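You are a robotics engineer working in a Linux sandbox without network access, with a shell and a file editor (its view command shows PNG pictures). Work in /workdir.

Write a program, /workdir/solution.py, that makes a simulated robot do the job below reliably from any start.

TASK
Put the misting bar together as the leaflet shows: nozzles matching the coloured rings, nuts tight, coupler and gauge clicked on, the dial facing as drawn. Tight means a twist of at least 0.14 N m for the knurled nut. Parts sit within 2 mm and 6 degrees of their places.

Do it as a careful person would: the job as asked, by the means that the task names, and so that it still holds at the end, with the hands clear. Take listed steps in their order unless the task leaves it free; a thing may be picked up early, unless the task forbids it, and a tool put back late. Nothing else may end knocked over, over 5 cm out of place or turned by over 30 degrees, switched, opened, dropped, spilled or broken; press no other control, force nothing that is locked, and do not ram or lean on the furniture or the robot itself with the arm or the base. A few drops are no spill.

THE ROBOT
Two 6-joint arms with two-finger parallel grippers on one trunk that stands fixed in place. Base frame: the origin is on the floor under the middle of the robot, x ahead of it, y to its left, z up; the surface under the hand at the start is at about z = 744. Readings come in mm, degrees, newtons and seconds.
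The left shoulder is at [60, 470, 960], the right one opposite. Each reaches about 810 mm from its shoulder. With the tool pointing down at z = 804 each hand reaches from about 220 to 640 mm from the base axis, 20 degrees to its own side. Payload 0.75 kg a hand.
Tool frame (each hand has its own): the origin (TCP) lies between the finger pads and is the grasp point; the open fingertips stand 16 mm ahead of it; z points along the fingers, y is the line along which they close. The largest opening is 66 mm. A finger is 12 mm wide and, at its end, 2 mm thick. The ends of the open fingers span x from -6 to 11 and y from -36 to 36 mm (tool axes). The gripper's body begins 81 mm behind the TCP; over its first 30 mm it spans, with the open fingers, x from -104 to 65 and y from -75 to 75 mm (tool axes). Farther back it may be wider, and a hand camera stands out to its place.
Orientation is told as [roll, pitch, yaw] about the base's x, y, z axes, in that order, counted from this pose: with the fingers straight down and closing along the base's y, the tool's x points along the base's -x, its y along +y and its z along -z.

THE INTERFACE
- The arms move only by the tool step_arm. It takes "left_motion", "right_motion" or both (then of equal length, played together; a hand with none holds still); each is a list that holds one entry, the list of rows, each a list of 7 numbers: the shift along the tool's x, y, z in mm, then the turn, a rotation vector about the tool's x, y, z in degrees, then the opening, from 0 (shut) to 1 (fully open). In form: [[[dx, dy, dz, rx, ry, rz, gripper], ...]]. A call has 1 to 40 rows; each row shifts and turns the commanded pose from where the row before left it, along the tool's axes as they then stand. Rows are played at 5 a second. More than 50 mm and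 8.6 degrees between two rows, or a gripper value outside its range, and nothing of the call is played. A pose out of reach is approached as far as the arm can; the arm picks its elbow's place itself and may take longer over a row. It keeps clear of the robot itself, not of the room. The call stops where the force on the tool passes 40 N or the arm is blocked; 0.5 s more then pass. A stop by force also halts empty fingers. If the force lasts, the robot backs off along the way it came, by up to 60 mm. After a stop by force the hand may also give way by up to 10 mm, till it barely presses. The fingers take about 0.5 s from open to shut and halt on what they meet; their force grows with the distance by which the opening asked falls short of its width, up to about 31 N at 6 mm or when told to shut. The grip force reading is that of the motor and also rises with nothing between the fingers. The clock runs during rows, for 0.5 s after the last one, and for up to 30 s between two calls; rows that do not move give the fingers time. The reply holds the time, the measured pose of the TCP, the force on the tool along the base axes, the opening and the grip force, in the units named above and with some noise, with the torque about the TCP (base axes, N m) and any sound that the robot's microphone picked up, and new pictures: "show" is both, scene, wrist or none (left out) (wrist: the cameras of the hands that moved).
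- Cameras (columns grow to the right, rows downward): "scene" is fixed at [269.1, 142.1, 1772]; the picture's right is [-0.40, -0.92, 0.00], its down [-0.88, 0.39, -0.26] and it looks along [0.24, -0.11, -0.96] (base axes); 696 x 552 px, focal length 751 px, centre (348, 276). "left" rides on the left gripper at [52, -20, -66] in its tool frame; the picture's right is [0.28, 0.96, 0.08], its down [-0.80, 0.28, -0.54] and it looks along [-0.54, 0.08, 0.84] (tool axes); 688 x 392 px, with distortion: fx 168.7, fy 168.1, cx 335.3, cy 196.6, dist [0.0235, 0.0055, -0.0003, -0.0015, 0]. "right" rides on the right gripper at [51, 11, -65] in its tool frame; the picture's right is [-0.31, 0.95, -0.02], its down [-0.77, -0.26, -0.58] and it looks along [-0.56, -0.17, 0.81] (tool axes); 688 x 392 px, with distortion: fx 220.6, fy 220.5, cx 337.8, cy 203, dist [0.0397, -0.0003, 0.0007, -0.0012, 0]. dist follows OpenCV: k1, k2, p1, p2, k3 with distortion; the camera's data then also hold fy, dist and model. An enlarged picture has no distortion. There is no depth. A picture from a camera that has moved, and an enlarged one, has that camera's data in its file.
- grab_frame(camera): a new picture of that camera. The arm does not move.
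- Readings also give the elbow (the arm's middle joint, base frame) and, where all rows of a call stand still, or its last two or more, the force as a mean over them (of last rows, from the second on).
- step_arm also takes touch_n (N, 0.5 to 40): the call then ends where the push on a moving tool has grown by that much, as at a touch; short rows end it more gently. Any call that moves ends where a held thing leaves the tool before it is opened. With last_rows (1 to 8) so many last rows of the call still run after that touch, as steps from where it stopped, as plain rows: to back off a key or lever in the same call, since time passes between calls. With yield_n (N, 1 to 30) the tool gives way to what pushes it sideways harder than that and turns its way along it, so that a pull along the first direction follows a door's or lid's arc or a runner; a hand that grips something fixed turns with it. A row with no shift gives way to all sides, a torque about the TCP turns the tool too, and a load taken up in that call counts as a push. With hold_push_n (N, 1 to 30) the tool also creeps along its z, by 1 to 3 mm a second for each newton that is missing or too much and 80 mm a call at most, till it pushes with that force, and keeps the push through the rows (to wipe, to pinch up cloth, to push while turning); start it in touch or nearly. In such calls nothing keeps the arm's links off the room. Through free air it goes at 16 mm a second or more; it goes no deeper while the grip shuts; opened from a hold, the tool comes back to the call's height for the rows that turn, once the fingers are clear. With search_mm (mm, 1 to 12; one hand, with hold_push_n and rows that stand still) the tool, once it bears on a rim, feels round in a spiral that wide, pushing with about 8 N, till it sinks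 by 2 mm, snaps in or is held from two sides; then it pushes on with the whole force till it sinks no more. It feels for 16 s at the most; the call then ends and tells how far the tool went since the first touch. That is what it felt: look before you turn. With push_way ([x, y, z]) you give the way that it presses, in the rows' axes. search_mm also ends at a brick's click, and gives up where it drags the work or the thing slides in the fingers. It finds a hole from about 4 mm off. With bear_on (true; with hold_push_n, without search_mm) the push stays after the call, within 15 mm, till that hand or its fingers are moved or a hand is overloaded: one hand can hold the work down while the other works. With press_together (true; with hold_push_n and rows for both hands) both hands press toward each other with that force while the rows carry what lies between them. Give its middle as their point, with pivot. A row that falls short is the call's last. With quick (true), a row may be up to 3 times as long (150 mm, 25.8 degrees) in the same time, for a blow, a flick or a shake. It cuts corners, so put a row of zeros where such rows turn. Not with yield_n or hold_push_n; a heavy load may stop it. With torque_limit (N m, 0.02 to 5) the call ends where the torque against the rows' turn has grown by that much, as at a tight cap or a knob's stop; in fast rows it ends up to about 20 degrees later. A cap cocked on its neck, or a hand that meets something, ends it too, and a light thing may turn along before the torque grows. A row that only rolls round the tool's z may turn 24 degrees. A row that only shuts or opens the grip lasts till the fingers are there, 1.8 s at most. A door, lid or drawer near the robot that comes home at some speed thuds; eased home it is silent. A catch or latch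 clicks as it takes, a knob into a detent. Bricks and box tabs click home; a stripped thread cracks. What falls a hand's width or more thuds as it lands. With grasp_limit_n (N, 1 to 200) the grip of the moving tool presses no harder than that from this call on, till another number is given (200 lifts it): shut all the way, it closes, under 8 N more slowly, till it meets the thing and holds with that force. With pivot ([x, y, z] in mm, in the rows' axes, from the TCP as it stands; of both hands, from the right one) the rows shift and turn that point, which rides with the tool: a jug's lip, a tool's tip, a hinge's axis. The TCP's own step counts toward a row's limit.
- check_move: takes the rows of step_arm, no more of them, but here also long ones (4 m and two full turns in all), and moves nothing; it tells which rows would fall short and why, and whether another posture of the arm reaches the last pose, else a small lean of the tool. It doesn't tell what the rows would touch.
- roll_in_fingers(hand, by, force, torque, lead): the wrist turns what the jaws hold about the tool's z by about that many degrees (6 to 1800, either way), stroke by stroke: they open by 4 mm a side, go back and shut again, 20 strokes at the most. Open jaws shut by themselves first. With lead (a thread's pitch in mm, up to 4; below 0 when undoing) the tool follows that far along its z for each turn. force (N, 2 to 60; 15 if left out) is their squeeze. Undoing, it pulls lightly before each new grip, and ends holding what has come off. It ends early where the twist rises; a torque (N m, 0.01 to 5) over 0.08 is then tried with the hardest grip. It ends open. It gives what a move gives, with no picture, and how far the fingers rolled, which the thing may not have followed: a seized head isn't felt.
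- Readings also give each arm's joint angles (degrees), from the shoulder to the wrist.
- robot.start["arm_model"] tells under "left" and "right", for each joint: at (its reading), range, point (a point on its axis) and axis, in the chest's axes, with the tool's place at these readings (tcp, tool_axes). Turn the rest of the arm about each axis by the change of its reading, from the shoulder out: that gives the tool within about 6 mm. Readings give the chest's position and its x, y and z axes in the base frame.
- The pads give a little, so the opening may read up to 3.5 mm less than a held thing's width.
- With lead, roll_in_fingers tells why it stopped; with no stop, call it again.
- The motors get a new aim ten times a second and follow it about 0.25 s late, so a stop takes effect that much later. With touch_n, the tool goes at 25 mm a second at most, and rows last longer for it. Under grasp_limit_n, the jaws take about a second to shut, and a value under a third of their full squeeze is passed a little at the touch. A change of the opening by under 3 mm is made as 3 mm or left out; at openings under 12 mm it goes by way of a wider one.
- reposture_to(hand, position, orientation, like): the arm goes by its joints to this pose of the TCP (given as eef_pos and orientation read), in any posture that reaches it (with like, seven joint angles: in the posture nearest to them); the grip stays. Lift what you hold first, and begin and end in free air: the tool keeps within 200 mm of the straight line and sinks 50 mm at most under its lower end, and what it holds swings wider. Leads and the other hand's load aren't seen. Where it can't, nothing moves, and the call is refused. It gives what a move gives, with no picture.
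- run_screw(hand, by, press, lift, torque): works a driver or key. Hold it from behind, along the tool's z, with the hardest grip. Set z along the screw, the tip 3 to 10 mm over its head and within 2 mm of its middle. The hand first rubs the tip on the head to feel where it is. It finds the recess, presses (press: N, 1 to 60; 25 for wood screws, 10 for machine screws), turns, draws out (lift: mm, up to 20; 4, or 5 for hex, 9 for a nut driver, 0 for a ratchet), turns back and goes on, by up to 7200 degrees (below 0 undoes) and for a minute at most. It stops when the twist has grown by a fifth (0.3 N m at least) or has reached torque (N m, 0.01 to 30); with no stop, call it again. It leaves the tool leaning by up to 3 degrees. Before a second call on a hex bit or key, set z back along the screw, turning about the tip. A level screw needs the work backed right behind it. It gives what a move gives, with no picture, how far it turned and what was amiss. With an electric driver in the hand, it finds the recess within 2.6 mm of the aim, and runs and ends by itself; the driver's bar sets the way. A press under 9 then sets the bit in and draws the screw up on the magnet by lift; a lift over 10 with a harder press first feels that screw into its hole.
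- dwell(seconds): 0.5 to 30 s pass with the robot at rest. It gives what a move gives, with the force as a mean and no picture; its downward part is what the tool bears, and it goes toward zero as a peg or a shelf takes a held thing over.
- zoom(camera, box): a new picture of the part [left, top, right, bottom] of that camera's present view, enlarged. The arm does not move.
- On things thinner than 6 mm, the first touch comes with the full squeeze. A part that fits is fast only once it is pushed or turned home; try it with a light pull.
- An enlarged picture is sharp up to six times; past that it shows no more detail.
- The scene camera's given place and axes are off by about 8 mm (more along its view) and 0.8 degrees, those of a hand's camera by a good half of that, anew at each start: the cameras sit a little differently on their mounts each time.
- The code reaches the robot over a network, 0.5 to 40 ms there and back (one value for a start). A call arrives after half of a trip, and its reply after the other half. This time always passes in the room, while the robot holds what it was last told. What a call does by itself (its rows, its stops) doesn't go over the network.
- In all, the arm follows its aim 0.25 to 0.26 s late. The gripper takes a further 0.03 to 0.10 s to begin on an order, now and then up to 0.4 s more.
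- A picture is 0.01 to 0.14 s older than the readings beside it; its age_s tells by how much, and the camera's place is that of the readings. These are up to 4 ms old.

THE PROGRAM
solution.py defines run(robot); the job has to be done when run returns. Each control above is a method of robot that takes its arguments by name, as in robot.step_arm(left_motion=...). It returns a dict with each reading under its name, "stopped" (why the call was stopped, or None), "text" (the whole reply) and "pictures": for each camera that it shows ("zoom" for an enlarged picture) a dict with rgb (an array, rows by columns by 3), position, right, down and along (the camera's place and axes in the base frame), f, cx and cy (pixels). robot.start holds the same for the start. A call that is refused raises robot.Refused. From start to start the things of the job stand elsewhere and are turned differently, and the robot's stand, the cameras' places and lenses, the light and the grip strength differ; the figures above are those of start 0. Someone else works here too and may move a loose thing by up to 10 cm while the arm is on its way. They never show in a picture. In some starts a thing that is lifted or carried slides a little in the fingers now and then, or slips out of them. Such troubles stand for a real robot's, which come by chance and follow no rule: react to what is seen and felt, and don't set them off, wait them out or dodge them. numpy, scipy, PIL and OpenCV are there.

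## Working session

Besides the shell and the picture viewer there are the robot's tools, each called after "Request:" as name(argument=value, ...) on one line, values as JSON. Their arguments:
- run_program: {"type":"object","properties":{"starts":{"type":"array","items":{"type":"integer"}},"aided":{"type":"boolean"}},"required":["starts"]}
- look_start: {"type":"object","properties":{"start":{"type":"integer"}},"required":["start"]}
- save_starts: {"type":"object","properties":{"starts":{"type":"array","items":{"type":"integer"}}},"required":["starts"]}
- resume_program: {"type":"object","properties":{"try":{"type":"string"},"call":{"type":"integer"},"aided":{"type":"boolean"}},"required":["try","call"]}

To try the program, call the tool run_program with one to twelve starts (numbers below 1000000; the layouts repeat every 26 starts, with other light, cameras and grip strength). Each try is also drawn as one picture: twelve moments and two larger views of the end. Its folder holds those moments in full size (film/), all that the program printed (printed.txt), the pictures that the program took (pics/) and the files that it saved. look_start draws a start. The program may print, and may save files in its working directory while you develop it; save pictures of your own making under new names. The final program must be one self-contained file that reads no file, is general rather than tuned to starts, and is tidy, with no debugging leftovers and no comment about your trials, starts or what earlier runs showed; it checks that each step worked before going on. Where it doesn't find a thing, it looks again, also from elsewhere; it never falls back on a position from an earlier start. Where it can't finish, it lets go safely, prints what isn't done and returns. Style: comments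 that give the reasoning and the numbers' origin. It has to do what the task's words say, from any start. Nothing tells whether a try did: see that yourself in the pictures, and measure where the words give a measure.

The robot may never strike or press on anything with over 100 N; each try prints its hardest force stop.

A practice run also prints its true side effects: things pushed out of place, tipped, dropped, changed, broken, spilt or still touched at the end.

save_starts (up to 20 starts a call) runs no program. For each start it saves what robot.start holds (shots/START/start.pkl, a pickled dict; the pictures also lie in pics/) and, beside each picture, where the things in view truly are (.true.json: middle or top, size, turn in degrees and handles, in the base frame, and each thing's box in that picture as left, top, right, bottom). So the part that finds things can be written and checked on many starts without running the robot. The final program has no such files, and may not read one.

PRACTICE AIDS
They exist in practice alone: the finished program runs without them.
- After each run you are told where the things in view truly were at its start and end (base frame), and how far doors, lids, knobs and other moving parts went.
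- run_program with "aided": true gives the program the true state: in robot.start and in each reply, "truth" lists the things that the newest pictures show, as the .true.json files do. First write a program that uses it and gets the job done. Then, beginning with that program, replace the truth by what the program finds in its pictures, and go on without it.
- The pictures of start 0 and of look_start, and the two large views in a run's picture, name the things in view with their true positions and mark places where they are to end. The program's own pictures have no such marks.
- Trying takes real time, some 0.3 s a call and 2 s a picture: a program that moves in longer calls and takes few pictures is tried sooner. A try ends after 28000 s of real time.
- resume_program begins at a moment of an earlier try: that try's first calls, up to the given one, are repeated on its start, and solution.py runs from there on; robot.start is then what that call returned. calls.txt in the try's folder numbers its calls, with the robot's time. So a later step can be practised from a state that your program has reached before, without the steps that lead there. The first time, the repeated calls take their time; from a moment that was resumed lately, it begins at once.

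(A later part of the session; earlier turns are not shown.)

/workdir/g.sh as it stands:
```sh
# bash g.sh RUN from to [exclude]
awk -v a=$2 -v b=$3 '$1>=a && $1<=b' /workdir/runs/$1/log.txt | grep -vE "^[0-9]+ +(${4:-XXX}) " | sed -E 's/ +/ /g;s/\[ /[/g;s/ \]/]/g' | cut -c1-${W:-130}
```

```bash
cd /workdir && cat src/i_handling.py && cat src/g_bench.py
```

```text
# ----------------------------------------------------------------------------------------------
# Handling: going somewhere, looking round, taking a part and putting it down.
# ----------------------------------------------------------------------------------------------

HOVER = 40  # height from which a hand looks before it goes down
REST = 2  # still rows after a move: a picture is up to 0.14 s older than the readings
# How a part can shift in the fingers, in the tool's axes: mostly along the flat pads, but it may roll too.
SLIDES = (2, 0.2, 2, 1, 8, 1), (4, 1, 4, 12, 20, 12)


def round_about(point, radius):
    return point + radius * np.r_[np.eye(3), -np.eye(3)]


class Handler(Bench):
    def held_by(self, hand):
        return [part for part in self.parts if part.parent is hand]

    def terrain(self, *without):
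        """The obstacles, leaving out the given things and whatever a hand holds."""
        return Terrain(self.level(), [t for t in self.known() if t not in without and t.parent not in self.hands])

    def reach(self, part):
        return Reach(self.hands, part.kind, part.pose(), self.terrain(part))

    def travel(self, hand, goal, park_other=True):
        """Go up, across and down to a true pose, no higher than the things on the way ask for. The
        last stretch always leads down, to take up the backlash."""
        if park_other:
            self.park(self.hands[hand is self.hands[0]])
        terrain, end = self.terrain(), hand.reading_for(goal)
        held = [apply(part.local(), surface(part.pieces, 6)) for part in self.held_by(hand)]
        points = np.concatenate([hand_points(hand, round(max(hand.width, hand.opening), -1))] + held)
        to_true = inverse(end) @ goal
        sag = shift(z=-max(hand.backlash(end), hand.backlash(hand.aim)))
        for top in max(hand.reading[2, 3], end[2, 3] + hand.backlash(end)) + np.arange(0, 260, 15):
            rise, fall = (shift(z=max(top - pose[2, 3], 0)) @ pose for pose in (hand.aim, end))
            if not terrain.crowding(sag @ hand.swing(rise, fall, 0.25) @ to_true, points).any():
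                break
        hand.play(line(hand.aim, difference(rise, hand.aim), 20) + hand.swing(rise, fall)
                  + line(fall, difference(end, fall), 20) + [end] * REST)

    def park(self, hand):
        """Draw a hand back to above its own side of the table."""
        place = hand.base @ shift(200, 0, 90) @ DOWN
        if norm(hand.pose()[:3, 3] - place[:3, 3]) > 40:
            self.travel(hand, place, park_other=False)

    def look(self, hand):
        picture = self.picture(hand.camera)
        self.review(picture)
        return picture

    def look_down_on(self, hand, point, height, bearing=0, fallen=True):
        """Review the table from above a point, with the camera facing about this way from the arm."""
        point = np.r_[point[:2], self.level()]
        turns = np.arange(-90, 91, 15)
        facing = spin("z", heading(point - hand.base[:3, 3]) + turns)[:, None]
        poses = shift(*point) @ facing @ spin("y", np.arange(-50, 21, 10)) @ DOWN @ shift(z=-height)
        costs = pose_costs(hand, shift(z=-30) @ poses, OPEN, self.terrain()) + ((turns[:, None] - bearing) / 45) ** 2
        costs += strain(hand, poses) + np.where(self.leaflet.known or poses[..., 0, 3] < 480, 0, np.inf)
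        if np.isfinite(costs.min()):
            hand.opening = 0 if self.held_by(hand) else OPEN
            with self.guarded():
                self.travel(hand, poses.reshape(-1, 4, 4)[costs.argmin()])
                self.review(self.picture(hand.camera), fallen)

    def scan(self):
        """Look for missing things with the scene camera, at need in enlarged parts. It is too far off
        to tell a part that has fallen over from other dark or coloured specks."""
        patches = [round_about((x, y, self.level()), 230) for x in (380, 640) for y in (0, -380, 380)]
        for points in [None] + patches:
            if self.missing():
                for hand in self.hands:
                    self.park(hand)
                self.discover(self.picture(self.scene, points), fallen=False)

    def survey(self):
        """First look round. Several views with each hand also tell how its arm truly stands."""
        for hand in self.hands:
            hand.settle()
        with self.guarded():
            self.scan()
        for hand in self.hands:
            side = np.sign(hand.base[1, 3])
            middle = self.bar.pose()[1, 3] if self.bar.known else 0
            for x, y, bearing in ((400, np.clip(middle * side + 60, 60, 300), 50), (330, 150, -40), (450, 330, 0)):
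                self.look_down_on(hand, (x, y * side), 200, bearing * side, fallen=False)
            for opening in (40, OPEN):
                hand.grip(opening)
                tips = apply(hand.pose(), [(0, -45, 16), (0, 45, 16), (0, 0, -20), (10, 0, 30)])
                self.measure(self.picture(hand.camera, tips), hand.fingers)

    def search(self, wanted):
        """Look from more and more places until the wanted things are found."""
        def lacking():
            return not all(thing.known for thing in wanted)

        if lacking():
            self.scan()
        for y, x in itertools.product((150, -150, 450, -450), (340, 600)):
            for hand in sorted(self.hands, key=lambda h: abs(h.base[1, 3] - y)):
                if lacking():
                    self.look_down_on(hand, (x, y), 190)

    def close_up(self, hand, part):
        """A picture of a part. A nut is enlarged less, or its shiny knurl would fray the outline."""
        return self.picture(hand.camera, round_about(part.corners().mean(0), 50 if part.kind in ("nut", "gauge") else 35))

    def lift(self, hand):
        way = line(hand.aim, UP * (25 + hand.backlash(hand.aim)))
        hand.play(way + way[-1:] * REST)

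    def let_go(self, hand):
        hand.grip(hand.width + 1 + PLAY)
        self.lift(hand)

    def seize(self, thing, hand, pose, width):
        """Shut the fingers on a thing with the planned tool pose. Gives False, with the hand clear
        again, if the thing turns out not to be where the plan had it."""
        planned = thing.pose()
        hand.opening = width + PLAY
        self.travel(hand, shift(z=HOVER) @ pose)
        picture = self.look(hand)
        if thing.parent is self.bar and thing.known:
            self.measure(picture, thing)
        elif thing.known and thing in self.parts:
            self.reconsider(picture, thing)
        if not thing.known or norm(difference(thing.pose(), planned)) > 12:
            hand.failures.append(pose)
            return False
        hand.land(off_table(thing.pose() @ inverse(planned) @ pose, hand.opening, self.level()))
        hand.grip(0)
        log("took", thing.kind, hand.width, width)  # DBG
        if -5 < hand.width - width < 2:  # the pads give by up to 3.5 mm
            return True
        hand.failures.append(pose)
        hand.grip(width + PLAY)
        self.lift(hand)
        if thing.parent is self.table and thing in self.parts:
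            self.refute(thing)
        self.look(hand)
        return False

    def take(self, part, hand, pose, width):
        """Pick up a part. Gives False if the plan has to be made anew."""
        hold = inverse(part.pose()) @ pose
        if not self.seize(part, hand, pose, width):
            return False
        held = inverse(hand.pose()) @ part.pose()
        part.attach(hand, shift(y=-apply(held @ hold, PAD)[1]) @ held, (0.8, 0.4, 0.8, 1.5, 2, 1.5))
        self.lift(hand)
        return True

    def check_hold(self, hand, part):
        """Measure how a part sits in the fingers. Gives False if it is clearly not as it should be."""
        picture = self.close_up(hand, part)
        there = self.measure(picture, part, slide=SLIDES[0]) or self.measure(picture, part, slide=SLIDES[1])
        if there and part.kind == "nut" and self.upside_down(picture, part):
            log("UPSIDE DOWN")  # DBG
            part.attach(hand, part.local() @ shift(z=NUT_HEIGHT) @ spin("y", 180), (0.5,) * 6)
            return False
        return there is not False

    def pose_for(self, part, place):
        """The tool pose that brings a held part to a place. A round part may have any heading there."""
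        now = part.pose()
        if part.kind != "gauge":
            place = frame(turn(aligning(now[:3, 2], place[:3, 2])) @ now[:3, :3], place[:3, 3])
        return place @ inverse(part.local())

    def set_down(self, hand, part, pose, place):
        """Put the held part on the table."""
        self.travel(hand, shift(z=HOVER) @ pose)
        self.look(hand)
        self.check_hold(hand, part)
        goal = off_table(self.pose_for(part, place), hand.width, self.level())
        hand.land(shift(z=6) @ goal)
        hand.sink(goal)
        x, y, _ = part.pose()[:3, 3] - place[:3, 3]
        lies = place[2, 2] < 0.9
        part.attach(self.table, shift(x, y, -self.level()) @ place, (2, 2, 0.5 * lies, 2 * lies, 2 * lies, 5))
        self.let_go(hand)
        self.look(hand)

    @contextlib.contextmanager
    def guarded(self):
        """After a stop: note a part that has gone from the fingers, and get the hands free."""
        try:
            yield
        except Blocked:
            log("BLOCKED", sys.exc_info()[1], [f.name for f in traceback.extract_tb(sys.exc_info()[2])][2:-1])  # DBG
            for hand in self.hands:
                for part in self.held_by(hand):
                    hand.grip(0)
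                    if hand.width < 5:
                        part.parent = None
                if not self.held_by(hand) and hand.opening == 0:
                    hand.grip(hand.width + PLAY)
                with contextlib.suppress(Blocked):
                    if hand.pose()[2, 3] < self.level() + 150:
                        self.lift(hand)
                hand.settle()
# ----------------------------------------------------------------------------------------------
# Finding things. Cheap tests suggest where a missing thing may be, and a fit decides.
# ----------------------------------------------------------------------------------------------

NOZZLES = [colour + " nozzle" for colour in RING_COLOURS]
PARTS = ["gauge", "coupler"] + NOZZLES + ["strainer"] * 5 + ["nut"] * 5
WORK_AREA = ((190, 880), (-850, 850))  # from the robot's base plate out to the arms' reach

# The ways in which a part can rest, as turns about its x. Those with a thin end lie a little tipped.
RESTS = {"gauge": (95, 0, -95), "coupler": (90, 0), "strainer": (0, 80), "nut": (0, 90),
         **dict.fromkeys(NOZZLES, (0, 99.5, 180))}
LEDGES = {"black": 8, "grey": 18}  # a dropped part may come to rest on a foot of the bar or on the rack

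# The pale rectangle by which a big thing is spotted: place on it, half sizes, headings to try.
PLATES = {"bar": (shift(z=TUBE_HEIGHT), 212, 14, np.arange(0, 180, 3)),
          "leaflet": (LEAFLET_LEAN @ shift(z=150) @ spin("y", -90) @ spin("z", -90), 208, 150,
                      np.arange(-60, 61, 3)),
          "rack": (shift(z=15), 100, 24, np.arange(0, 180, 6))}


def colour_of(kind):
    return SHAPES[kind][0].colour


def telling_length(thing):
    """So much outline has to be in view to say whether a thing is there."""
    return 300 if thing.kind in PLATES else 35


@functools.cache
def coloured_points(kind):
    return surface([piece for piece in SHAPES[kind] if piece.colour == colour_of(kind)], 3)


def blob_centre(kind):
    heights = coloured_points(kind)[:, 2]
    return np.array([0, 0, (heights.min() + heights.max()) / 2])


def resting(kind, tip):
    """Pose of a part that rests on the table with its coloured body over the origin."""
    pose = spin("x", tip) @ shift(*-blob_centre(kind))
    return shift(z=-min(apply(pose, piece.corners)[:, 2].min() for piece in SHAPES[kind])) @ pose


def plate_guesses(picture, kind, level):
    """The few places at which a big thing's rectangle is paler inside than outside all round."""
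    place, long, wide, headings = PLATES[kind]
    xs, ys, turns = (grid.ravel() for grid in np.meshgrid(*(np.arange(*r, 12) for r in WORK_AREA), headings))
    guesses = np.c_[xs, ys, turns, 0.0 * xs]
    if kind == "leaflet":
        rim = [((x * long, -wide), (0, -1)) for x in (0, -0.9, 0.9, -0.5, 0.5)]
        rim += [((side * long, y * wide), (side, 0)) for y in (-0.8, -0.4) for side in (-1, 1)]
    else:
        rim = [((x * long, side * wide), (0, side)) for x in (0.15, -0.42, 0.42, -0.15, -0.96, 0.96) for side in (-1, 1)]
        rim += [((side * long, 0), (side, 0)) for side in (-1, 1)]

    def tones(point):
        x, y, z = apply(place, np.r_[point, 0])
        offsets = (x + 1j * y) * np.exp(1j * RAD * guesses[:, 2])
        return picture.tones_at(np.c_[guesses[:, 0] + offsets.real, guesses[:, 1] + offsets.imag, np.full(len(offsets), level + z)])

    for count, (point, outward) in enumerate(np.array(rim)):
        guesses[:, 3] += likeness(tones(point - 12 * outward) - tones(point + 16 * outward), TONES[colour_of(kind)] - TONES["table"])
        if count >= 2:
            guesses = guesses[np.argsort(-guesses[:, 3])[:max(500, len(guesses) // 3)]]
    for _ in range(5):
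        if len(guesses):
            x, y, angle, _ = guesses[0]
            yield from shift(x, y) @ spin("z", [angle, angle + 180] if kind == "bar" else [angle])
            guesses = guesses[norm(guesses[:, :2] - (x, y), axis=1) > 20]


def blobs(picture, colours, level):
    """Pixels at which a part-sized patch stands out from its surroundings in one of the colours."""
    xs, ys = np.meshgrid(*(np.arange(*r, 2.0) for r in WORK_AREA))
    pixels = picture.project(np.stack([xs, ys, 0 * xs + level + 15], -1))
    above = sample(picture.tone, pixels)
    step = cv2.GaussianBlur(above, (0, 0), 2.2) - cv2.GaussianBlur(above, (0, 0), 9)
    hues = {colour: (TONES[colour] - TONES["table"])[1:] for colour in RING_COLOURS}
    shares = {colour: step[..., 1:] @ hue / norm(hue) for colour, hue in hues.items()}
    for colour in colours:
        match = likeness(step, 4 * (TONES[colour] - TONES["table"])).astype(np.float32)
        match = cv2.GaussianBlur(match, (0, 0), 3 if colour == "black" else 1.5)
        peaks = (match == cv2.dilate(match, np.ones((13, 13)))) & (match > 0.12) & (sample(picture.valid, pixels) > 0.99)
        if colour in shares:  # against the blue table, red and yellow have much the same edges
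            peaks &= shares[colour] == np.max(list(shares.values()), 0)
        for pixel in pixels[peaks][np.argsort(-match[peaks])][:20]:
            yield colour, pixel


class Bench(Rig):
    """The rig with what it knows of the table and the things on it."""

    def __init__(self, robot):
        super().__init__(robot)
        self.table = Node(self.belief, None, shift(z=744), (0, 0, 8, 0, 0, 0))  # as the task gives it
        self.bar, self.leaflet, self.rack = (Thing(self.belief, kind) for kind in PLATES)
        self.parts = [Thing(self.belief, kind) for kind in PARTS]
        self.things = [self.bar, self.leaflet, self.rack] + self.parts
        self.refuted = []  # spots at which a thing turned out not to be

    def level(self):
        return self.table.pose()[2, 3]

    def known(self):
        return [thing for thing in self.things if thing.known]

    def missing(self):
        return [thing for thing in self.things if not thing.parent]

    def in_sight(self):
        return self.known() + [thing for hand in self.hands for thing in (hand.fingers, hand.body)]

    def measure(self, picture, thing, support=0.55, slide=None):
        """Refine a thing's place. Gives whether it is there, or None if the picture doesn't tell.
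        The thing is taken to have moved by about `slide` if that fits clearly better."""
        fit = Fit(picture, thing, self.in_sight())
        if slide and fit.support < 0.88:
            unblurred = self.belief.cov.copy()
            thing.blur(slide, PAD if thing.parent in self.hands else None)
            moved = Fit(picture, thing, self.in_sight())
            if moved.support > max(fit.support + 0.12, 0.7) and moved.length > telling_length(thing) / 2:
                log("slid", thing.kind, fit.support, moved.support, difference(moved.place(), thing.local()))  # DBG
                fit = moved
            else:
                self.belief.cov = unblurred
        note_fit(picture, fit)  # DBG
        if fit.length > 20 and fit.support > support:
            if thing not in (self.leaflet, self.rack):  # these are drawn too roughly to learn from
                fit.accept()
            return True
        return False if fit.length > telling_length(thing) and fit.support < support - 0.15 else None

    def vanished(self, picture, part):
        """Whether a part's colour is lacking where it should show. For one that stands among others
        right in front of the camera, this tells more surely than its outline."""
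        own = colour_of(part.kind)
        pixels = picture.project(apply(part.pose(), coloured_points(part.kind)))
        without = View(picture, [thing for thing in self.in_sight() if thing is not part])
        behind, front = (view.colours(view.first_hits(pixels)) for view in (without, View(picture, [part], without)))
        telling = picture.shows(pixels) & (front == own) & (behind != own)
        if telling.mean() < 0.3 or np.ptp(pixels, axis=0).min() < 12:
            return False
        tones = sample(picture.tone, pixels[None, telling])[0]
        there = norm(tones - TONES[own], axis=1) < norm(tones - [TONES[c] for c in behind[telling]], axis=1)
        note_there(part, there.mean(), telling.mean(), np.ptp(pixels, axis=0).min())  # DBG
        return there.mean() < 0.17

    def upside_down(self, picture, nut):
        """Whether a nut's top shows the rim of its wide bore rather than that of the nozzle's hole."""
        if angle_between(apply(inverse(nut.pose()), picture.camera.pose()[:3, 3]) - NUT_HEIGHT * UP, UP) > 60:
            return False
        circles = [np.insert(ring(0, radius + side, 24), 2, NUT_HEIGHT, axis=1) for radius in NUT_RIMS for side in (-1.5, 1.5)]
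        shades = sample(picture.tone, picture.project(apply(nut.pose(), circles)))[..., 0]
        hole, bore = np.median(np.abs(shades[::2] - shades[1::2]), axis=1)
        log("rims", "%.3f %.3f" % (hole, bore))  # DBG
        return bore > 1.5 * hole + 0.02

    def suppose(self, thing, place, spread, camera):
        """Put a thing where a camera seems to show it; its place shares that camera's errors."""
        thing.attach(self.table, place, spread)
        point, rates = thing.pose()[:3, 3], camera.jacobian() - self.table.jacobian()
        speeds, ray = rates[:3] + np.cross(rates[3:].T, point).T, point - camera.pose()[:3, 3]
        self.belief.tie(thing.slot[:2], speeds[:2] - np.outer(ray[:2] / ray[2], speeds[2]))

    def choose(self, picture, guesses, support):
        """Of guesses (thing, place, spread), likeliest first, keep the one that fits best, if any."""
        best = 0, None, None
        for thing, place, spread in guesses:
            self.suppose(thing, place, spread, picture.camera)
            fit = Fit(picture, thing, self.in_sight())
            merit = fit.length * (fit.support - 0.5) ** 2
            if fit.support > support and fit.length > telling_length(thing) and merit > best[0]:
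                best = merit, thing, (fit.place(), spread)
                chosen = fit  # DBG
            thing.parent = None
            if merit == best[0] and fit.support > 0.93:
                break
        if best[1]:
            self.suppose(best[1], *best[2], picture.camera)
            note_fit(picture, chosen, "found")  # DBG
            self.measure(picture, best[1])

    def bare(self, picture, spots):
        """Whether the table's own colour shows at these spots (x, y). That colour is taken from
        round the things that are known, since every camera has its own cast."""
        def on_table(places):
            return np.insert(places, 2, self.level(), axis=-1)

        known = on_table(np.concatenate([ring(t.pose()[:2, 3], r) for t in self.known() for r in (45, 90)]))
        pixels = picture.project(known)
        shown = picture.shows(pixels) & (View(picture, self.in_sight()).first_hits(pixels) < 0)
        if not shown.any():
            return np.zeros(spots.shape[:-1], bool)
        step = picture.tones_at(on_table(spots)) - np.median(picture.tones_at(known[shown]), 0)
        return norm(step / (0.3, 0.1, 0.13), axis=-1) < 1

    def discover(self, picture, fallen=True):
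        """Look for all missing things in a picture; with `fallen`, also in their rarer rests."""
        for thing in self.missing():
            if thing.kind in PLATES:
                places = plate_guesses(picture, thing.kind, self.level())
                self.choose(picture, [(thing, place, (9, 9, 0, 0, 0, 3)) for place in places], 0.65)
        colours = dict.fromkeys(colour_of(part.kind) for part in self.parts if not part.parent)
        for colour, pixel in blobs(picture, colours, self.level()) if colours and self.known() else ():
            view = View(picture, self.in_sight())
            hits = view.first_hits(ring(pixel, 2))
            behind = view.colours(hits)
            taken = colour in behind or any(view.items[hit][0] not in (self.bar, self.rack) for hit in hits[hits >= 0])
            spot = picture.on_level(pixel, self.level() + 10)[:2]
            if not taken and (fallen or hits.max() < 0) and self.bare(picture, ring(spot, 35)).mean() > 0.3:
                parts = {part.kind: part for part in self.missing() if colour_of(part.kind) == colour}
                usual = [(part, RESTS[kind][0]) for kind, part in parts.items()]
                rare = [(part, tip) for kind, part in parts.items() for tip in RESTS[kind][1:] if fallen]
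                floors = [0] + [height for ledge, height in LEDGES.items() if ledge in behind]
                guesses = [guess for floor in floors for part, tip in usual + rare
                           for guess in self.guesses(picture, pixel, part, tip, floor)]
                doubts = sum(norm(spot - other) < 30 for other in self.refuted)  # don't be fooled twice
                self.choose(picture, guesses, min(0.7 + 0.1 * (doubts + (hits.max() >= 0)), 0.88))

    def guesses(self, picture, pixel, part, tip, floor):
        rest, lies = shift(z=floor) @ resting(part.kind, tip), tip % 180 != 0
        x, y, _ = picture.on_level(pixel, self.level() + apply(rest, blob_centre(part.kind))[2])
        headings = np.arange(0, 360, 45) if lies or part.kind == "gauge" else [0]
        wobble = (2, 8, 8) if floor else (0.3, 2, 2) if lies else (0, 0, 0)
        spread = (3, 3, *wobble, 15 * (len(headings) > 1))
        return [(part, place, spread) for place in shift(x, y) @ spin("z", headings) @ rest]

    def review(self, picture, fallen=True):
        """Check all that a picture shows against what is known: refine, give up as gone, or find."""
        low = picture.camera.pose()[2, 3] < self.level() + 100  # big things then stand against the room
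        for thing in self.parts if low else self.things:
            slide = (8, 8, 0, 0, 0, 4) if thing is self.bar else None
            if thing.parent is self.table and self.measure(picture, thing, slide=slide) is False:
                log("gone", thing.kind, thing.pose()[:3, 3])  # DBG
                self.refute(thing)
        self.discover(picture, fallen)

    def refute(self, thing):
        self.refuted.append(thing.pose()[:2, 3])
        thing.parent = None

    def reconsider(self, picture, part):
        """A part that fits poorly from near by may have been mistaken from afar. If nothing else fits
        there either, it is only its shadow or its background that spoils the outline."""
        fit, count = Fit(picture, part, self.in_sight()), len(self.known())
        if fit.support < 0.75:
            place, part.parent = fit.place(), None
            self.discover(picture)
            if len(self.known()) < count and fit.support > 0.45:
                self.suppose(part, place, (1, 1, 0, 0, 0, 1), picture.camera)
```

```bash
cd /workdir && cat src/a_geometry.py src/b_shapes.py src/h_plan.py
```

```text
import collections
import contextlib
import functools
import itertools

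import cv2
import numpy as np
from scipy.optimize import linear_sum_assignment
from scipy.spatial import ConvexHull
from scipy.spatial.transform import Rotation

# ----------------------------------------------------------------------------------------------
# Geometry. Lengths are in mm, angles in degrees, poses are 4x4 matrices (or stacks of them).
# ----------------------------------------------------------------------------------------------

RAD = np.pi / 180
UP = np.array([0.0, 0.0, 1.0])
norm = np.linalg.norm


def shift(x=0.0, y=0.0, z=0.0):
    """Pure translation; arrays give a stack of them."""
    offset = np.stack(np.broadcast_arrays(x, y, z), -1)
    pose = np.tile(np.eye(4), offset.shape[:-1] + (1, 1))
    pose[..., :3, 3] = offset
    return pose


def spin(axis, angle):
    """Pure rotation about "x", "y" or "z"; an array of angles gives a stack."""
    angle = np.asarray(angle, float) * RAD
    i, j = {"x": (1, 2), "y": (2, 0), "z": (0, 1)}[axis]
    pose = np.tile(np.eye(4), angle.shape + (1, 1))
    pose[..., i, i] = pose[..., j, j] = np.cos(angle)
    pose[..., j, i] = np.sin(angle)
    pose[..., i, j] = -np.sin(angle)
    return pose


def frame(axes, origin):
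    pose = np.eye(4)
    pose[:3, :3], pose[:3, 3] = axes, origin
    return pose


def inverse(pose):
    return np.linalg.inv(pose)


def apply(pose, points):
    return np.asarray(points, float) @ pose[:3, :3].T + pose[:3, 3]


def turn(vector):
    """Rotation matrix of a rotation vector."""
    return cv2.Rodrigues(np.asarray(vector, float) * RAD)[0]


def turn_vector(axes):
    return Rotation.from_matrix(axes).as_rotvec(degrees=True)


def nudged(pose, by):
    """The pose shifted by by[:3] and turned by by[3:] about its own origin (outer axes)."""
    return frame(turn(by[3:]) @ pose[:3, :3], pose[:3, 3] + by[:3])


def difference(goal, pose):
    """The nudge that takes pose to goal."""
    return np.r_[goal[:3, 3] - pose[:3, 3], turn_vector(goal[:3, :3] @ pose[:3, :3].T)]


def ring(middle, radius, count=12):
    around = np.arange(count) * 2 * np.pi / count
    return middle + radius * np.c_[np.cos(around), np.sin(around)]


def heading(vector):
    return np.arctan2(vector[..., 1], vector[..., 0]) / RAD


def wrap(angle):
    return (angle + 180) % 360 - 180


def angle_between(a, b):
    return np.arctan2(norm(np.cross(a, b)), np.dot(a, b)) / RAD


def aligning(a, b):
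    """Smallest rotation vector that takes direction a to direction b."""
    axis = np.cross(a, b)
    return axis / max(norm(axis), 1e-9) * angle_between(a, b)
# ----------------------------------------------------------------------------------------------
# Shapes. Every thing is a few convex, one-coloured pieces. The sizes were measured on enlarged
# pictures. A part's frame has its origin in the middle of its lower end and z along its axis;
# the bar's lies on the table under its middle, with x from the blue end to the red one.
# ----------------------------------------------------------------------------------------------


class Piece:
    def __init__(self, colour, corners):
        self.colour = colour
        self.corners = np.asarray(corners, float)
        self.planes = np.unique(ConvexHull(self.corners).equations.round(4), axis=0)


def lathe(colour, profile, place=np.eye(4), sides=40):
    """Round piece with the given (radius, height) profile."""
    even = 2 / (1 + np.cos(np.pi / sides))  # the polygon then straddles the true circle
    rings = [np.c_[ring(0, even * r, sides), np.full(sides, z)] for r, z in profile]
    return Piece(colour, apply(place, np.concatenate(rings)))


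def block(colour, xs, ys, zs, place=np.eye(4)):
    return Piece(colour, apply(place, list(itertools.product(xs, ys, zs))))


def surface(pieces, spacing):
    """Points spread over the faces of some pieces."""
    shares = np.array([(a, b, 24 - a - b) for a in range(25) for b in range(25 - a)]) / 24
    points = np.concatenate([piece.corners for piece in pieces] + [
        (shares @ piece.corners[ConvexHull(piece.corners).simplices]).reshape(-1, 3) for piece in pieces])
    return points[np.unique(np.floor(points / spacing), axis=0, return_index=True)[1]]


RING_COLOURS = ("red", "yellow", "green", "green", "yellow")  # leaflet, from the blue end
PORT_X = (-120, -60, 0, 60, 120)
PORT_TOP = 63.75
STUB_X = {"coupler": -188, "gauge": 188}
STUB_TOP = 61.9
COLLAR_TOP = 45.8
TUBE_HEIGHT = 25.8
NUT_HEIGHT = 21.35
NUT_RIMS = (7.6, 12.4)  # radii of the holes in a nut's top and bottom
GAUGE_HEAD = shift(z=48.8) @ spin("x", -90)
LEAFLET_LEAN = spin("y", 28)


def bar_shape():
    along = shift(z=TUBE_HEIGHT) @ spin("y", 90)
    # The tube is cut into lengths so that those behind a camera can be left out.
    cuts = np.linspace(-170, 170, 9)
    pieces = [lathe("white", [(13.5, a), (13.5, b)], along) for a, b in zip(cuts, cuts[1:])]
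    for end in (-1, 1):
        cap = [(15.5, 165.8), (16.5, 166.8), (16.5, 210.5), (15, 212)]
        pieces.append(lathe("white", [(r, end * x) for r, x in cap], along))
        for section in ([(44.75, 0), (44.75, 5.5), (17.8, 11.4)], [(17.8, 0.1), (17.8, 25.5)]):
            pieces.append(Piece("black", [(end * 152 + dx, side * y, z) for y, z in section
                                          for dx in (-8.7, 8.7) for side in (-1, 1)]))
    for x, colour in zip(PORT_X, RING_COLOURS):
        pieces += [lathe("white", [(12.8, TUBE_HEIGHT), (12.8, 51.85), (11.05, 53.9)], shift(x)),
                   lathe(colour, [(13.33, 42.2), (13.33, 51)], shift(x)),
                   lathe("white", [(11.05, 53.9), (11.05, 62.75), (10.3, PORT_TOP)], shift(x))]
    for kind, colour, r in (("coupler", "blue", 6.7), ("gauge", "red", 4.96)):
        place = shift(STUB_X[kind])
        pieces += [lathe(colour, [(13.4, TUBE_HEIGHT), (13.4, 45.1), (12.7, COLLAR_TOP)], place),
                   lathe("brass", [(r, COLLAR_TOP), (r, 58.7), (r - 1.75, STUB_TOP)], place)]
    return pieces


@functools.lru_cache(maxsize=8)
def fingers_shape(width):
    """Both fingers in the tool frame: the two tip wedges, then the rear struts and knuckles."""
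    def section(xs, ys, z):
        return [(x, y, z) for x in xs for y in ys]

    tip = section((-1.7, 8.3), (-0.12, 1.65), 16.2)
    middle = section((-18.2, 17.4), (4.47, 22.3), -30)
    root = section((-30.7, 10), (8, 38), -65)
    knuckle = [(14.6 + 12 * np.cos(a), y - slope * 12 * np.sin(a), -48.7 + 12 * np.sin(a))
               for a in np.arange(16) * np.pi / 8 for y, slope in ((7.1, 0.07), (27.5, 0.27))]
    return [Piece("black", np.add(corners, (0, width / 2, 0)) * (1, side, 1))
            for corners in (tip + middle, middle + root, knuckle) for side in (-1, 1)]


def socket(colour):
    return lathe(colour, [(12.1, 0), (12.8, 0.7), (12.8, 21.3), (10.6, 23.35)])


SHAPES = {
    "bar": bar_shape(),
    "rack": [block("grey", (-100, 100), (-22, 22), (18, 18.1)),
             block("shade", (-100, 100), (-22, 22), (0, 18)),
             *(lathe("black", [(6, 18), (6, 18.2)], shift(x), sides=12) for x in range(-80, 81, 40))],
    "leaflet": [block("white", (0, 2), (-208, 208), (z, z + 25), LEAFLET_LEAN) for z in range(0, 300, 25)],
    # A gripper's rail, motor housing and wrist, in the tool frame.
    "gripper": [block("black", (-37, 35), (-77, 77), (-100, -69)),
                block("black", (-119, -35), (-27, 27), (-137, -91)),
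                block("black", (-38, 38), (-38, 38), (-240, -100))],
    "strainer": [lathe("blue", [(8.92, 22), (8.92, 30.4), (8.42, 30.9)]),
                 lathe("blue", [(3.96, 30.9), (3.96, 35.45), (2.9, 36.9)]),
                 lathe("mesh", [(4.1, 0), (5.1, 1.5), (5.1, 22)])],
    "nut": [lathe("black", [(15.8, 0), (16.2, 1), (16.2, 19.65), (14.6, NUT_HEIGHT)])],
    "coupler": [socket("blue"),
                lathe("brass", [(7.8, 23.35), (7.8, 27.3)]),
                lathe("brass", [(5.65, 27.3), (5.65, 41.2), (4.7, 46.2)])],
    # The dial is the head's face toward -y.
    "gauge": [socket("red"),
              lathe("brass", [(5.3, 23.35), (5.3, 34.4)]),
              lathe("black", [(18.4, -9), (19.4, -8), (19.4, 8), (18.4, 9)], GAUGE_HEAD),
              lathe("white", [(17.75, -9.25), (17.75, -9)], GAUGE_HEAD)],
    **{colour + " nozzle": [lathe(colour, [(8.96, 0), (8.96, 2.9)]),
                            lathe(colour, [(6.75, 2.9), (6.75, 16.1), (5, 18.9)])]
       for colour in sorted(set(RING_COLOURS))},
}

# Where the parts come to rest on the bar, as heights of their lower ends. From there three turns take
# a nut down onto the nozzle's flange, and a push takes coupler and gauge down onto their collars.
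SEAT_HEIGHT = {"strainer": 41.75, "nozzle": 72.65, "nut": PORT_TOP, "coupler": 47.3, "gauge": 47.3}
NUT_HOME = 57.2
# ----------------------------------------------------------------------------------------------
# Planning. Pointing straight down, a hand reaches only 600 mm from its shoulder; much of the work
# lies farther out and needs a leaning tool. Every tool pose gets a cost for its lean, for joints
# near their limits and for closeness to other things; the cost is infinite where it won't do.
# ----------------------------------------------------------------------------------------------

MOST_LEAN = 58  # beyond this the hand's camera hangs lower than the fingertips
RELAY_COST = 5  # of setting a part down on the way and taking it anew

# The joints' ranges, less room for corrections. Elbow and wrist are kept from going straight: with the
# elbow bent by under 40 degrees, a hand comes down several millimetres off its mark.
JOINT_LOW, JOINT_HIGH = np.array([(-110, -90, 28, -150, 12, -169), (110, 69, 160, 150, 120, 169)])
JOINT_COMFORT, JOINT_COST = (20, 6, 32, 50, 12, 30), (1, 1, 7, 1, 1, 1)

# For round parts: the height on the part down to which the fingertips go, and its width there.
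HOLDS = {"strainer": (22.7, 17.8), "nut": (2.5, 31.6), "coupler": (6, 25.6), **dict.fromkeys(NOZZLES, (5.2, 13.5))}
PLAY = 14  # by so much the fingers open wider than a part


@functools.cache
def grasps(kind):
    """Tool poses in the thing's frame, and the thing's width between the fingers for each."""
    def family(width, places, turns, leans, short=0):
        return [(place @ about_z @ about_y @ shift(z=short), width) for place, about_z, about_y
                in itertools.product(places.reshape(-1, 4, 4), spin("z", turns), spin("y", leans))]

    if kind == "gauge":
        # Across the head's rim (away from the stem), across its faces, or across the socket.
        holds = (family(38.8, GAUGE_HEAD, np.r_[50:131:20, -130:-49:20], np.r_[0:360:10])
                 + family(18, shift(*GAUGE_HEAD[:3, 3]), (0, 180), np.r_[-50:51:10])
                 + family(25.6, shift(z=11), np.r_[0:360:10], np.r_[75:151:15, -150:-74:15], short=3))
    elif kind == "bar":
        # Across the tube beside the middle port; held farther out, the bar would slew when it's slid.
        places = shift([-30, 30], 0, TUBE_HEIGHT)[:, None] @ spin("x", np.r_[-30:31:10])
        holds = family(27, places, (0, 180), np.r_[-40:41:10])
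    else:
        leans = np.arange(-180, 180, 5)
        floor, width = HOLDS[kind]
        tip = np.interp(np.abs(leans), (0, 25, 60, 90), (5.5, 7.6, 7.6, 5))  # lowest corner, from PAD
        by_flange = (np.abs(leans) > 100) & (kind in NOZZLES)
        holds = list(zip(shift(z=np.where(by_flange, 3, floor + tip)) @ spin("y", leans), np.where(by_flange, 17.9, width)))
        # One that lies crosswise far out can only be had end to end.
        length = max(piece.corners[:, 2].max() for piece in SHAPES[kind])
        holds += family(length, shift(z=length / 2) @ spin("x", 90), (0, 180), [0])
    poses, widths = map(np.array, zip(*holds))
    return poses @ DOWN @ shift(*-PAD), widths


def alike(kind):
    """The turns that leave a part looking the same."""
    return spin("z", np.arange(0, 360, 10) if kind in HOLDS else [0])


def off_table(poses, width, level):
    """The tool poses, raised by up to 3 mm where the fingertips would touch the table."""
    tips = np.array([(x, side * (width / 2 + 1.6), 16.2, 1) for x in (-1.7, 8.3) for side in (-1, 1)])
    return shift(z=np.clip(level + 1.2 - (poses[..., 2, :] @ tips.T).min(-1), 0, 3)) @ poses


@functools.cache
def hand_points(hand, width):
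    """The outside of a hand: fingers, camera, rail, motor housing and wrist."""
    fingers = fingers_shape(width)
    camera = block("black", (-12, 15), (-16, 16), (-28, 0), shift(*hand.camera.place[:3, 3]))
    return np.r_[surface(fingers[:2], 7), surface(fingers[2:] + [camera], 13), surface(SHAPES["gripper"], 22)]


class Terrain:
    """Height map of all that a hand has to keep clear of, grown by a few margins."""

    CELL, CORNER, SIZE = 1.5, np.array([50, -1000]), (700, 1340)
    MARGINS = {1.5: np.inf, 3: 3, 6: 1, 10.5: 0.4}  # cost of coming nearer than so many mm

    def __init__(self, level, things):
        self.level = level
        self.heights = np.full(self.SIZE, level, np.float32)
        self.heights[:self.cells((180, 0))[0]] = 835  # the plate that carries the arms
        solids = [apply(thing.pose(), piece.corners) for thing in things for piece in thing.pieces]
        for corners in sorted(solids, key=lambda solid: solid[:, 2].max()):
            plan = cv2.convexHull(self.cells(corners)[:, ::-1].copy())
            cv2.fillConvexPoly(self.heights, plan, float(corners[:, 2].max()))
        self.grown = []
        for margin in self.MARGINS:
            disc = cv2.getStructuringElement(cv2.MORPH_ELLIPSE, (2 * round(margin / self.CELL) + 1,) * 2)
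            grown = cv2.dilate(self.heights, disc)
            self.grown.append((grown + margin * (grown > level + 1)).ravel())

    def cells(self, points):
        cells = (np.asarray(points)[..., :2] - self.CORNER) / self.CELL + 0.5
        return cells.clip(0, np.subtract(self.SIZE, 1)).astype(np.int32)

    def crowding(self, poses, points):
        """For each pose, the cost of how near the points that ride on it come to anything."""
        world = points @ poses[:, :3, :3].swapaxes(1, 2) + poses[:, None, :3, 3]
        cells = self.cells(world)
        cells = cells[..., 0] * self.SIZE[1] + cells[..., 1]
        touches = [(world[..., 2] < grown[cells]).any(1) for grown in self.grown]
        return np.select(touches, list(self.MARGINS.values()))

    def room(self, points):
        """Distance from each point on the table to the nearest thing."""
        room = cv2.distanceTransform((self.heights < self.level + 1).astype(np.uint8), cv2.DIST_L2, 5)
        return room[tuple(self.cells(points).T)] * self.CELL


def joints_for(hand, poses):
    """About what the motors read at these true poses, taking the sag of a stretched arm."""
    return solve(inverse(hand.parent.pose()) @ poses) - hand.errors(gravity_torques((0, 50, 60, 0, 45, 0)))


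def strain(hand, poses):
    joints = joints_for(hand, poses)
    margins = np.minimum(joints - JOINT_LOW, JOINT_HIGH - joints) / JOINT_COMFORT
    return np.where(margins < 0, np.inf, np.maximum(1 - margins, 0) ** 2) @ JOINT_COST


def apart(poses, pose):
    """How much poses differ: 1 stands for 100 mm or about 40 degrees."""
    return norm((poses - pose) * (1, 1, 1, 0.01), axis=(-2, -1))


def pose_costs(hand, poses, width, terrain):
    """Cost of each of a stack of tool poses, with the fingers open this wide."""
    lean = np.arccos(np.clip(-poses[..., 2, 2], -1, 1)) / RAD
    skew = np.arcsin(np.clip(poses[..., 2, 1], -1, 1)) / RAD  # one finger lower than the other
    costs = np.where((lean < MOST_LEAN) & (np.abs(skew) < 42), (lean / 45) ** 2 + (skew / 25) ** 2, np.inf)
    for failure in hand.failures:
        costs += 1.5 * (apart(poses, failure) < 0.45)
    good = np.isfinite(costs)
    costs[good] += strain(hand, poses[good])
    good = np.isfinite(costs)
    costs[good] += terrain.crowding(poses[good], hand_points(hand, width))
    return costs


class Reach:
    """For a part at one place: the cheapest tool pose for each hand and grasp, and its cost."""

    def __init__(self, hands, kind, place, terrain):
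        holds, widths = grasps(kind)
        self.hands, self.place, self.widths = hands, place, widths
        poses = place @ alike(kind)[:, None] @ holds
        costs = np.zeros((len(hands),) + poses.shape[:2])
        for width in set(widths):
            same = widths == width
            poses[:, same] = off_table(poses[:, same], width + PLAY, terrain.level)
            for number, hand in enumerate(hands):
                costs[number][:, same] = pose_costs(hand, poses[:, same], width + PLAY, terrain)
        for number, hand in enumerate(hands):
            # A camera that looks along the part's axis can't see whether the part has tipped.
            sight = (holds @ hand.camera.place)[:, :3, 3] - blob_centre(kind)
            costs[number] += 2 * (np.abs(sight[:, 2]) > np.cos(24 * RAD) * norm(sight, axis=1))
        self.costs, self.poses = costs.min(1), poses[costs.argmin(1), np.arange(len(holds))]

    def best(self, extra=0):
        """The hand, tool pose and width that cost least, with some extra costs added."""
        number, grasp = np.unravel_index((self.costs + extra).argmin(), self.costs.shape)
        return self.hands[number], self.poses[number, grasp], self.widths[grasp]


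def holding_costs(hands, part):
    """A Reach's costs for a held part: only the hand and the grasp that it is in are to be had."""
    holds, widths = grasps(part.kind)
    hold = inverse(part.local())
    rows = slice(0 if part.kind == "gauge" else 2, 3)
    misfit = apart(holds[:, rows], hold[rows]) + np.abs(widths - part.parent.width)
    costs = np.full((len(hands), len(holds)), np.inf)
    costs[hands.index(part.parent), misfit.argmin()] = 0
    return costs


def first_leg(taking, goal, relays):
    """Cheapest way for a part, given the costs of taking it, by up to three relays to the goal. Gives
    the whole cost, and for its first leg the numbers of the hand and the grasp and where it ends."""
    stops = [goal] + relays
    costs = np.array([stop.costs for stop in stops])
    onward = np.r_[0, np.full(len(relays), np.inf)][:, None, None]
    for _ in range(3):
        onward[1:] = RELAY_COST + (costs[1:] + (costs + onward).min(0)).min((1, 2), keepdims=True)
    total = taking + costs + onward
    stop, hand, grasp = np.unravel_index(total.argmin(), total.shape)
    return total.min(), hand, grasp, stops[stop]


def best_stroke(hands, place, terrain):
    """The hand, and its poses in a nut's frame, for a long clockwise turn of the nut. A leaning tool
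    has to swing round the nut, which its reach allows for about a third of a turn."""
    holds, widths = grasps("nut")
    strokes = spin("z", np.arange(720, 0, -5))[:, None] @ holds
    best = 0, None, []
    for hand in hands:
        possible = np.isfinite(pose_costs(hand, place @ strokes, widths[0] + PLAY, terrain))
        elbows = joints_for(hand, place @ strokes)[..., 2]
        lengths = np.zeros(len(holds), int)
        for last in range(len(strokes)):
            # Where a stroke begins the hand has to land, which goes badly with a straight elbow.
            lengths = (lengths + 1) * (possible[last] & (elbows[last] > np.where(lengths, 38, 50)))
            merits = lengths * -holds[:, 2, 2] ** 3 * (lengths > 3)
            grasp = merits.argmax()
            if merits[grasp] > best[0]:
                best = merits[grasp], hand, strokes[last + 1 - lengths[grasp]:last + 1, grasp]
    return best[1:]
```

```bash
cd /workdir && W=190 bash g.sh 054_start48 143 162; echo ------; W=190 bash g.sh 054_start39 241 251; echo; grep -n "^ *15[01]\b\|^ *158\b" runs/054_start48/calls.txt | cut -c1-400
```

```text
144 see left bar0.96/460 red1.00/72 gre0.93/39 nut1.00/59 nut1.00/31
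145 see left str0.97/63
145 seated True [0.2 -0.4 0.1 0.2 -0.1 0.]
145 SAVED p10
145 LEG yellow nozzle [281.8 56.2] left cost 0.0 to -60 lean [0. 0.]
147 see left bar0.61/267 lea0.95/47 rac0.77/199 yel0.87/62 gre1.00/36
147 land left [-0.6 -0.5 -40.7 -0.3 -0.4 0.1] [-1. -0.9 0.4] 87.98
148 land left [1.4 -1.3 -11.4 -0.4 -0. -0.2] [0.7 -2. 3.2] 89.03
149 land left [1.6 -2.6 -3.7 -0.6 -0.1 -0.2] [3.5 -3.9 3.5] 89.18
150 land left [0.6 -0.9 1.3 -0.7 -0.2 -0.3] [4.1 -4.7 4.8] 88.43
150 landed 0 [0.6 -0.9 1.3 -0.7 -0.2 -0.3]
151 TEXT step_arm stopped in row 1 (left hand): the force on the tool passed its limit at 65 N (the readings are from after the stop); the commanded pose is now the measured one
152 took yellow nozzle 12.60 13.50
155 see left bar0.94/397 lea1.00/121 rac0.89/89 gre1.00/75 nut1.00/119 nut1.00/32
156 see left yel0.76/59
157 land left [0.3 -1.2 -31.2 0.3 -0.2 0.1] [-0.3 1.3 -6.2] 65.38
158 land left [0.1 1.2 -10. -0.1 0. 0.] [-1.3 1. -5.4] 66.24
159 land left [0.9 0.7 -3.4 -0.1 0. 0.1] [0.2 2.5 -5.3] 67.07
160 land left [-0.1 -0.2 0.5 -0.1 -0. -0.] [0.1 2.4 -4.8] 67.06
160 landed 0 [-0.1 -0.2 0.5 -0.1 -0. -0.]
161 sink [0.2 -0.3 8.2 0.1 -0.1 -0.1] [-0.1 2.7 -6.] [1.7 -1.6 2.3]
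162 sink [0.2 -0.1 3.7 0.1 0. -0.] [-0.3 2.7 -6.] [1.5 -2.3 1.9]
------
241 land left [3.4 -1.3 -0.7 -0.3 -0.6 0.3] [6.6 -1. 16.] 52.03
241 land left [3.4 -1.3 -0.7 -0.3 -0.6 0.3] [6.6 -1. 16.] 52.03
241 land left [3.4 -1.3 -0.7 -0.3 -0.6 0.3] [6.6 -1. 16.] 52.03
241 landed 0 [3.4 -1.3 -0.7 -0.3 -0.6 0.3]
242 land left [-1.9 1.3 -13.7 0.3 0.4 -0.2] [4.6 0.4 11.3] 50.19
243 land left [2.8 4.5 -5.8 -0. 0.3 0.2] [3.9 1.3 10.4] 50.63
244 land left [3.1 1.6 1.4 -0.2 0.2 0.3] [7.4 2.6 13.7] 51.97
244 land left [3.1 1.6 1.4 -0.2 0.2 0.3] [7.4 2.6 13.7] 51.97
244 landed 1 [3.1 1.6 1.4 -0.2 0.2 0.3]
245 land left [-1.2 -2.2 -6.5 -0.4 -0.2 -0.2] [6.2 0.4 18.5] 50.73
246 land left [3.2 3.1 -5. 0.2 -0. -0.] [4.9 -0.7 15.8] 51.34
247 land left [2.2 2.6 -3.7 0.4 0.1 0.3] [7.2 1.9 14.] 51.56
248 land left [-0.5 0.4 -1.2 0.5 0.2 0.3] [6.6 2.3 12.8] 51.71
248 landed 2 [-0.5 0.4 -1.2 0.5 0.2 0.3]
249 sink [0.1 0.1 9.1 -0.5 -0.3 -0.3] [6.7 2.2 12.4] [1.5 -2.3 2.]
250 sink [-0.7 1.2 3.2 -0.3 -0.1 -0.3] [7.4 1. 13.8] [-2.9 3.1 1.7]
251 sink [-0.3 0.8 0.1 -0.4 -0.1 -0.3] [7.5 0.6 12.7] [-4.3 4.7 2.5]
251 inserted green nozzle 0 0.08

150:150 261.9 s step_arm
151:151 262.7 s step_arm
158:158 276.0 s step_arm
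```

```bash
cd /workdir && cat tools/hooks.py tools/dbg.py g.sh | head -120; cat src/e_arm.py
```

```text
import pickle,time,sys,types,traceback
np.set_printoptions(precision=1,suppress=True,linewidth=220)
_L=open('log.txt','w');NC=[0];_F=[];LAST=[None]
def flush():
    if _F:
        fs=_F[:];_F.clear();p=fs[0][0]
        print(NC[0],'  see',p.camera.name,' '.join('%s%s%.2f/%d'%('+'*bool(t),f.thing.kind[:3],f.support,f.length) for _,f,t in fs if f.length>5),file=_L)
        cv2.imwrite(f'd{NC[0]:04d}.jpg',draw_fit(p,[f for _,f,t in fs]))
def log(*a): flush();print(NC[0],*[('%.2f'%x if isinstance(x,float) else x) for x in a],file=_L,flush=True)
def note_fit(p,f,tag=''): _F.append((p,f,tag))
def note_call(rig,c,r):
    flush();NC[0]+=1;LAST[0]=r
    ex=' | '.join(l for l in r['text'].split('\n') if l.strip() and 'joints allow' not in l and 'stops so far' not in l and not l.startswith(('left_','right_','chest','time_s')))
    if c not in('zoom','grab_frame') and (r['stopped'] or ex): log('TEXT',c,ex[:400])
def _mod():
    m=sys.modules.setdefault(Rig.__module__,types.ModuleType(Rig.__module__));m.__dict__.update({k:v for k,v in globals().items() if isinstance(v,type)})
def save(j,name):
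    r=j.robot;j.robot=None;_mod();pickle.dump((j,NC[0]),open(name+'.pkl','wb'));j.robot=r;log('SAVED',name)
def restore(robot,path):
    _mod();j,NC[0]=pickle.load(open(path,'rb'));j.robot=robot;return j
_T=open('there.txt','w');HYP=[0]
def note_there(part,a,b,c): print(NC[0],HYP[0],part.kind.replace(' ','_'),int(part.place[0,3]),'%.2f %.2f %d'%(a,b,c),file=_T,flush=True)
def draw_fit(pic,fits,sc=1):
    im=cv2.resize((255*(pic.rgb[...,::-1].clip(0,255)/255)**.8).astype(np.uint8),None,fx=sc,fy=sc,interpolation=cv2.INTER_CUBIC)
    for f in fits:
        if not hasattr(f,'dbg'): continue
        o,ok,_=f.dbg
        for u,g in zip(o.pixels,ok): cv2.circle(im,tuple(np.round(((u+.5)*sc-.5)*16).astype(int)),8,(0,255,0) if g else (255,0,255),-1,cv2.LINE_AA,4)
        cv2.putText(im,'%.2f'%f.support,tuple((o.pixels.max(0)*sc).clip(12,pic.size*sc-[30,3]).astype(int)),0,.4,(0,255,255),1)
    return im
# bash g.sh RUN from to [exclude]
awk -v a=$2 -v b=$3 '$1>=a && $1<=b' /workdir/runs/$1/log.txt | grep -vE "^[0-9]+ +(${4:-XXX}) " | sed -E 's/ +/ /g;s/\[ /[/g;s/ \]/]/g' | cut -c1-${W:-130}
# ----------------------------------------------------------------------------------------------
# Arms. Link sizes and joint ranges are those of robot.start["arm_model"]. Joints, from the trunk
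# out: waist, shoulder, elbow, forearm roll, wrist, tool roll.
# ----------------------------------------------------------------------------------------------

UPPER_ARM = np.array([59.55, 0, 300])
FOREARM, HAND = 300.0, 199.8
ELBOW_STRAIGHT = np.arctan2(UPPER_ARM[0], UPPER_ARM[2]) / RAD
DOWN = spin("y", 180)  # the tool at orientation [0, 0, 0]
OPEN = 66.0
PAD = np.array([3, 0, 10.7])  # middle of the largest circle in a fingertip's face


def links(joints):
    """Frames of the six joints and of the tool, from the shoulder."""
    q = np.moveaxis(np.asarray(joints, float), -1, 0)
    steps = [spin("z", q[0]), spin("y", q[1]), shift(*UPPER_ARM) @ spin("y", q[2] - 90),
             shift(FOREARM) @ spin("x", q[3]), spin("y", q[4]), spin("x", q[5]),
             shift(HAND) @ spin("y", 90)]
    return list(itertools.accumulate(steps, np.matmul))


def solve(poses):
    """Joints for tool poses given from the shoulder, with the elbow up and the wrist bent down.
    Beyond reach the arm comes out almost straight."""
    wrist = poses[..., :3, 3] - HAND * poses[..., :3, 2]
    upper = norm(UPPER_ARM)
    span = np.clip(norm(wrist, axis=-1), 50, upper + FOREARM - 3)
    lift = np.arccos(np.clip((upper ** 2 + span ** 2 - FOREARM ** 2) / (2 * upper * span), -1, 1))
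    bend = np.arccos(np.clip((span ** 2 - upper ** 2 - FOREARM ** 2) / (2 * upper * FOREARM), -1, 1))
    waist = heading(wrist)
    shoulder = (np.arctan2(norm(wrist[..., :2], axis=-1), wrist[..., 2]) - lift) / RAD - ELBOW_STRAIGHT
    elbow = bend / RAD + ELBOW_STRAIGHT
    rest = spin("y", 90 - shoulder - elbow) @ spin("z", -waist) @ poses @ spin("y", -90)
    return np.stack([waist, shoulder, elbow, np.arctan2(rest[..., 1, 0], -rest[..., 2, 0]) / RAD,
                     np.arccos(np.clip(rest[..., 0, 0], -1, 1)) / RAD,
                     np.arctan2(rest[..., 0, 1], rest[..., 0, 2]) / RAD], -1)


def joint_axes(frames):
    """Direction of each joint's axis, and a point on it."""
    return (np.array([f[:3, k] for f, k in zip(frames, (2, 1, 1, 0, 1, 0))]),
            np.array([f[:3, 3] for f in frames[:6]]))


def gravity_torques(joints):
    """Rough load on each joint in N m, from guessed link masses; only its trend matters."""
    frames = links(joints)
    axes, points = joint_axes(frames)
    masses = [(1, 0.8, UPPER_ARM / 2), (2, 0.7, (150, 0, 0)), (4, 0.3, (60, 0, 0)), (5, 0.5, (100, 0, 20))]
    torques = np.zeros(6)
    for link, kg, centre in masses:
        levers = apply(frames[link], centre) - points[:link + 1]
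        torques[:link + 1] += (np.cross(levers, -9.8e-3 * kg * UP) * axes[:link + 1]).sum(1)
    return torques


class Arm(Node):
    """One arm. As a node it is the tool's true pose; `joints` is what the motors read."""

    # What the joint offsets leave unexplained of the tool's pose; it changes with the posture.
    SLACK = (0.5, 0.5, 0.5, 0.15, 0.15, 0.15)

    def __init__(self, belief, side, start):
        self.side = side
        shoulder = np.add(start["chest position"], start["arm_model"][side]["point"][1])
        self.base = shift(*shoulder.round())
        super().__init__(belief, Node(belief, None, self.base, (4, 4, 4, 0.3, 0.3, 0)), None, self.SLACK)
        self.offsets = belief.add((1.2, 0.9, 0.9, 2.8, 1.8, 3))
        self.sag = belief.add((0, 0.1, 0.15, 1, 1, 0))  # degrees per N m
        self.fingers = Thing(belief, "fingers", self, (0.2, 0.1, 0.2, 0.1, 0.1, 0.1))
        self.body = Thing(belief, "gripper", self)
        self.joints = None
        self.read(start)
        # The task gives a hand camera's errors as a good half of 8 mm and 0.8 degrees.
        self.camera = Camera(self.belief, side, self, start, self.reading, (4.5, 4.5, 4.5, 0.5, 0.5, 0.5))

    def read(self, reply):
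        def value(name):
            return np.array(reply[f"{self.side}_{name}"], float)

        roll, pitch, yaw = value("orientation")
        self.reading = shift(*value("eef_pos")) @ spin("z", yaw) @ spin("y", pitch) @ spin("x", roll) @ DOWN
        before, self.joints = self.joints, solve(inverse(self.base) @ self.reading)
        self.load = gravity_torques(self.joints)
        if before is not None:
            self.belief.fade(self.slot, self.SLACK, np.exp(-norm(self.joints - before) / 60))
        self.angles = value("joint angles")
        self.width, self.force, self.torque = float(value("gripper_width")), value("wrist_force"), value("torque")

    def errors(self, load):
        return self.belief.mean[self.offsets] + self.belief.mean[self.sag] * load

    def local(self):
        return nudged(links(self.joints + self.errors(self.load))[-1], self.belief.mean[self.slot])

    def jacobian(self):
        rates = super().jacobian()
        axes, points = joint_axes(self.parent.pose() @ links(self.joints + self.errors(self.load)))
        per_joint = np.r_[np.cross(points, axes).T, axes.T] * RAD
        rates[:, self.offsets] += per_joint
        rates[:, self.sag] += per_joint * self.load
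        return rates

    def reading_for(self, pose):
        """The reading at which the tool truly has this pose."""
        joints = solve(nudged(inverse(self.parent.pose()) @ pose, -self.belief.mean[self.slot]))
        return self.base @ links(joints - self.errors(gravity_torques(joints - self.belief.mean[self.offsets])))[-1]


class Camera(Node):
    def __init__(self, belief, name, parent, start, carrier, spread):
        data = start["pictures"][name]
        axes = Rotation.from_matrix(np.array([data["right"], data["down"], data["along"]]).T).as_matrix()
        super().__init__(belief, parent, inverse(carrier) @ frame(axes, data["position"]), spread)
        self.name, self.lens = name, data
```

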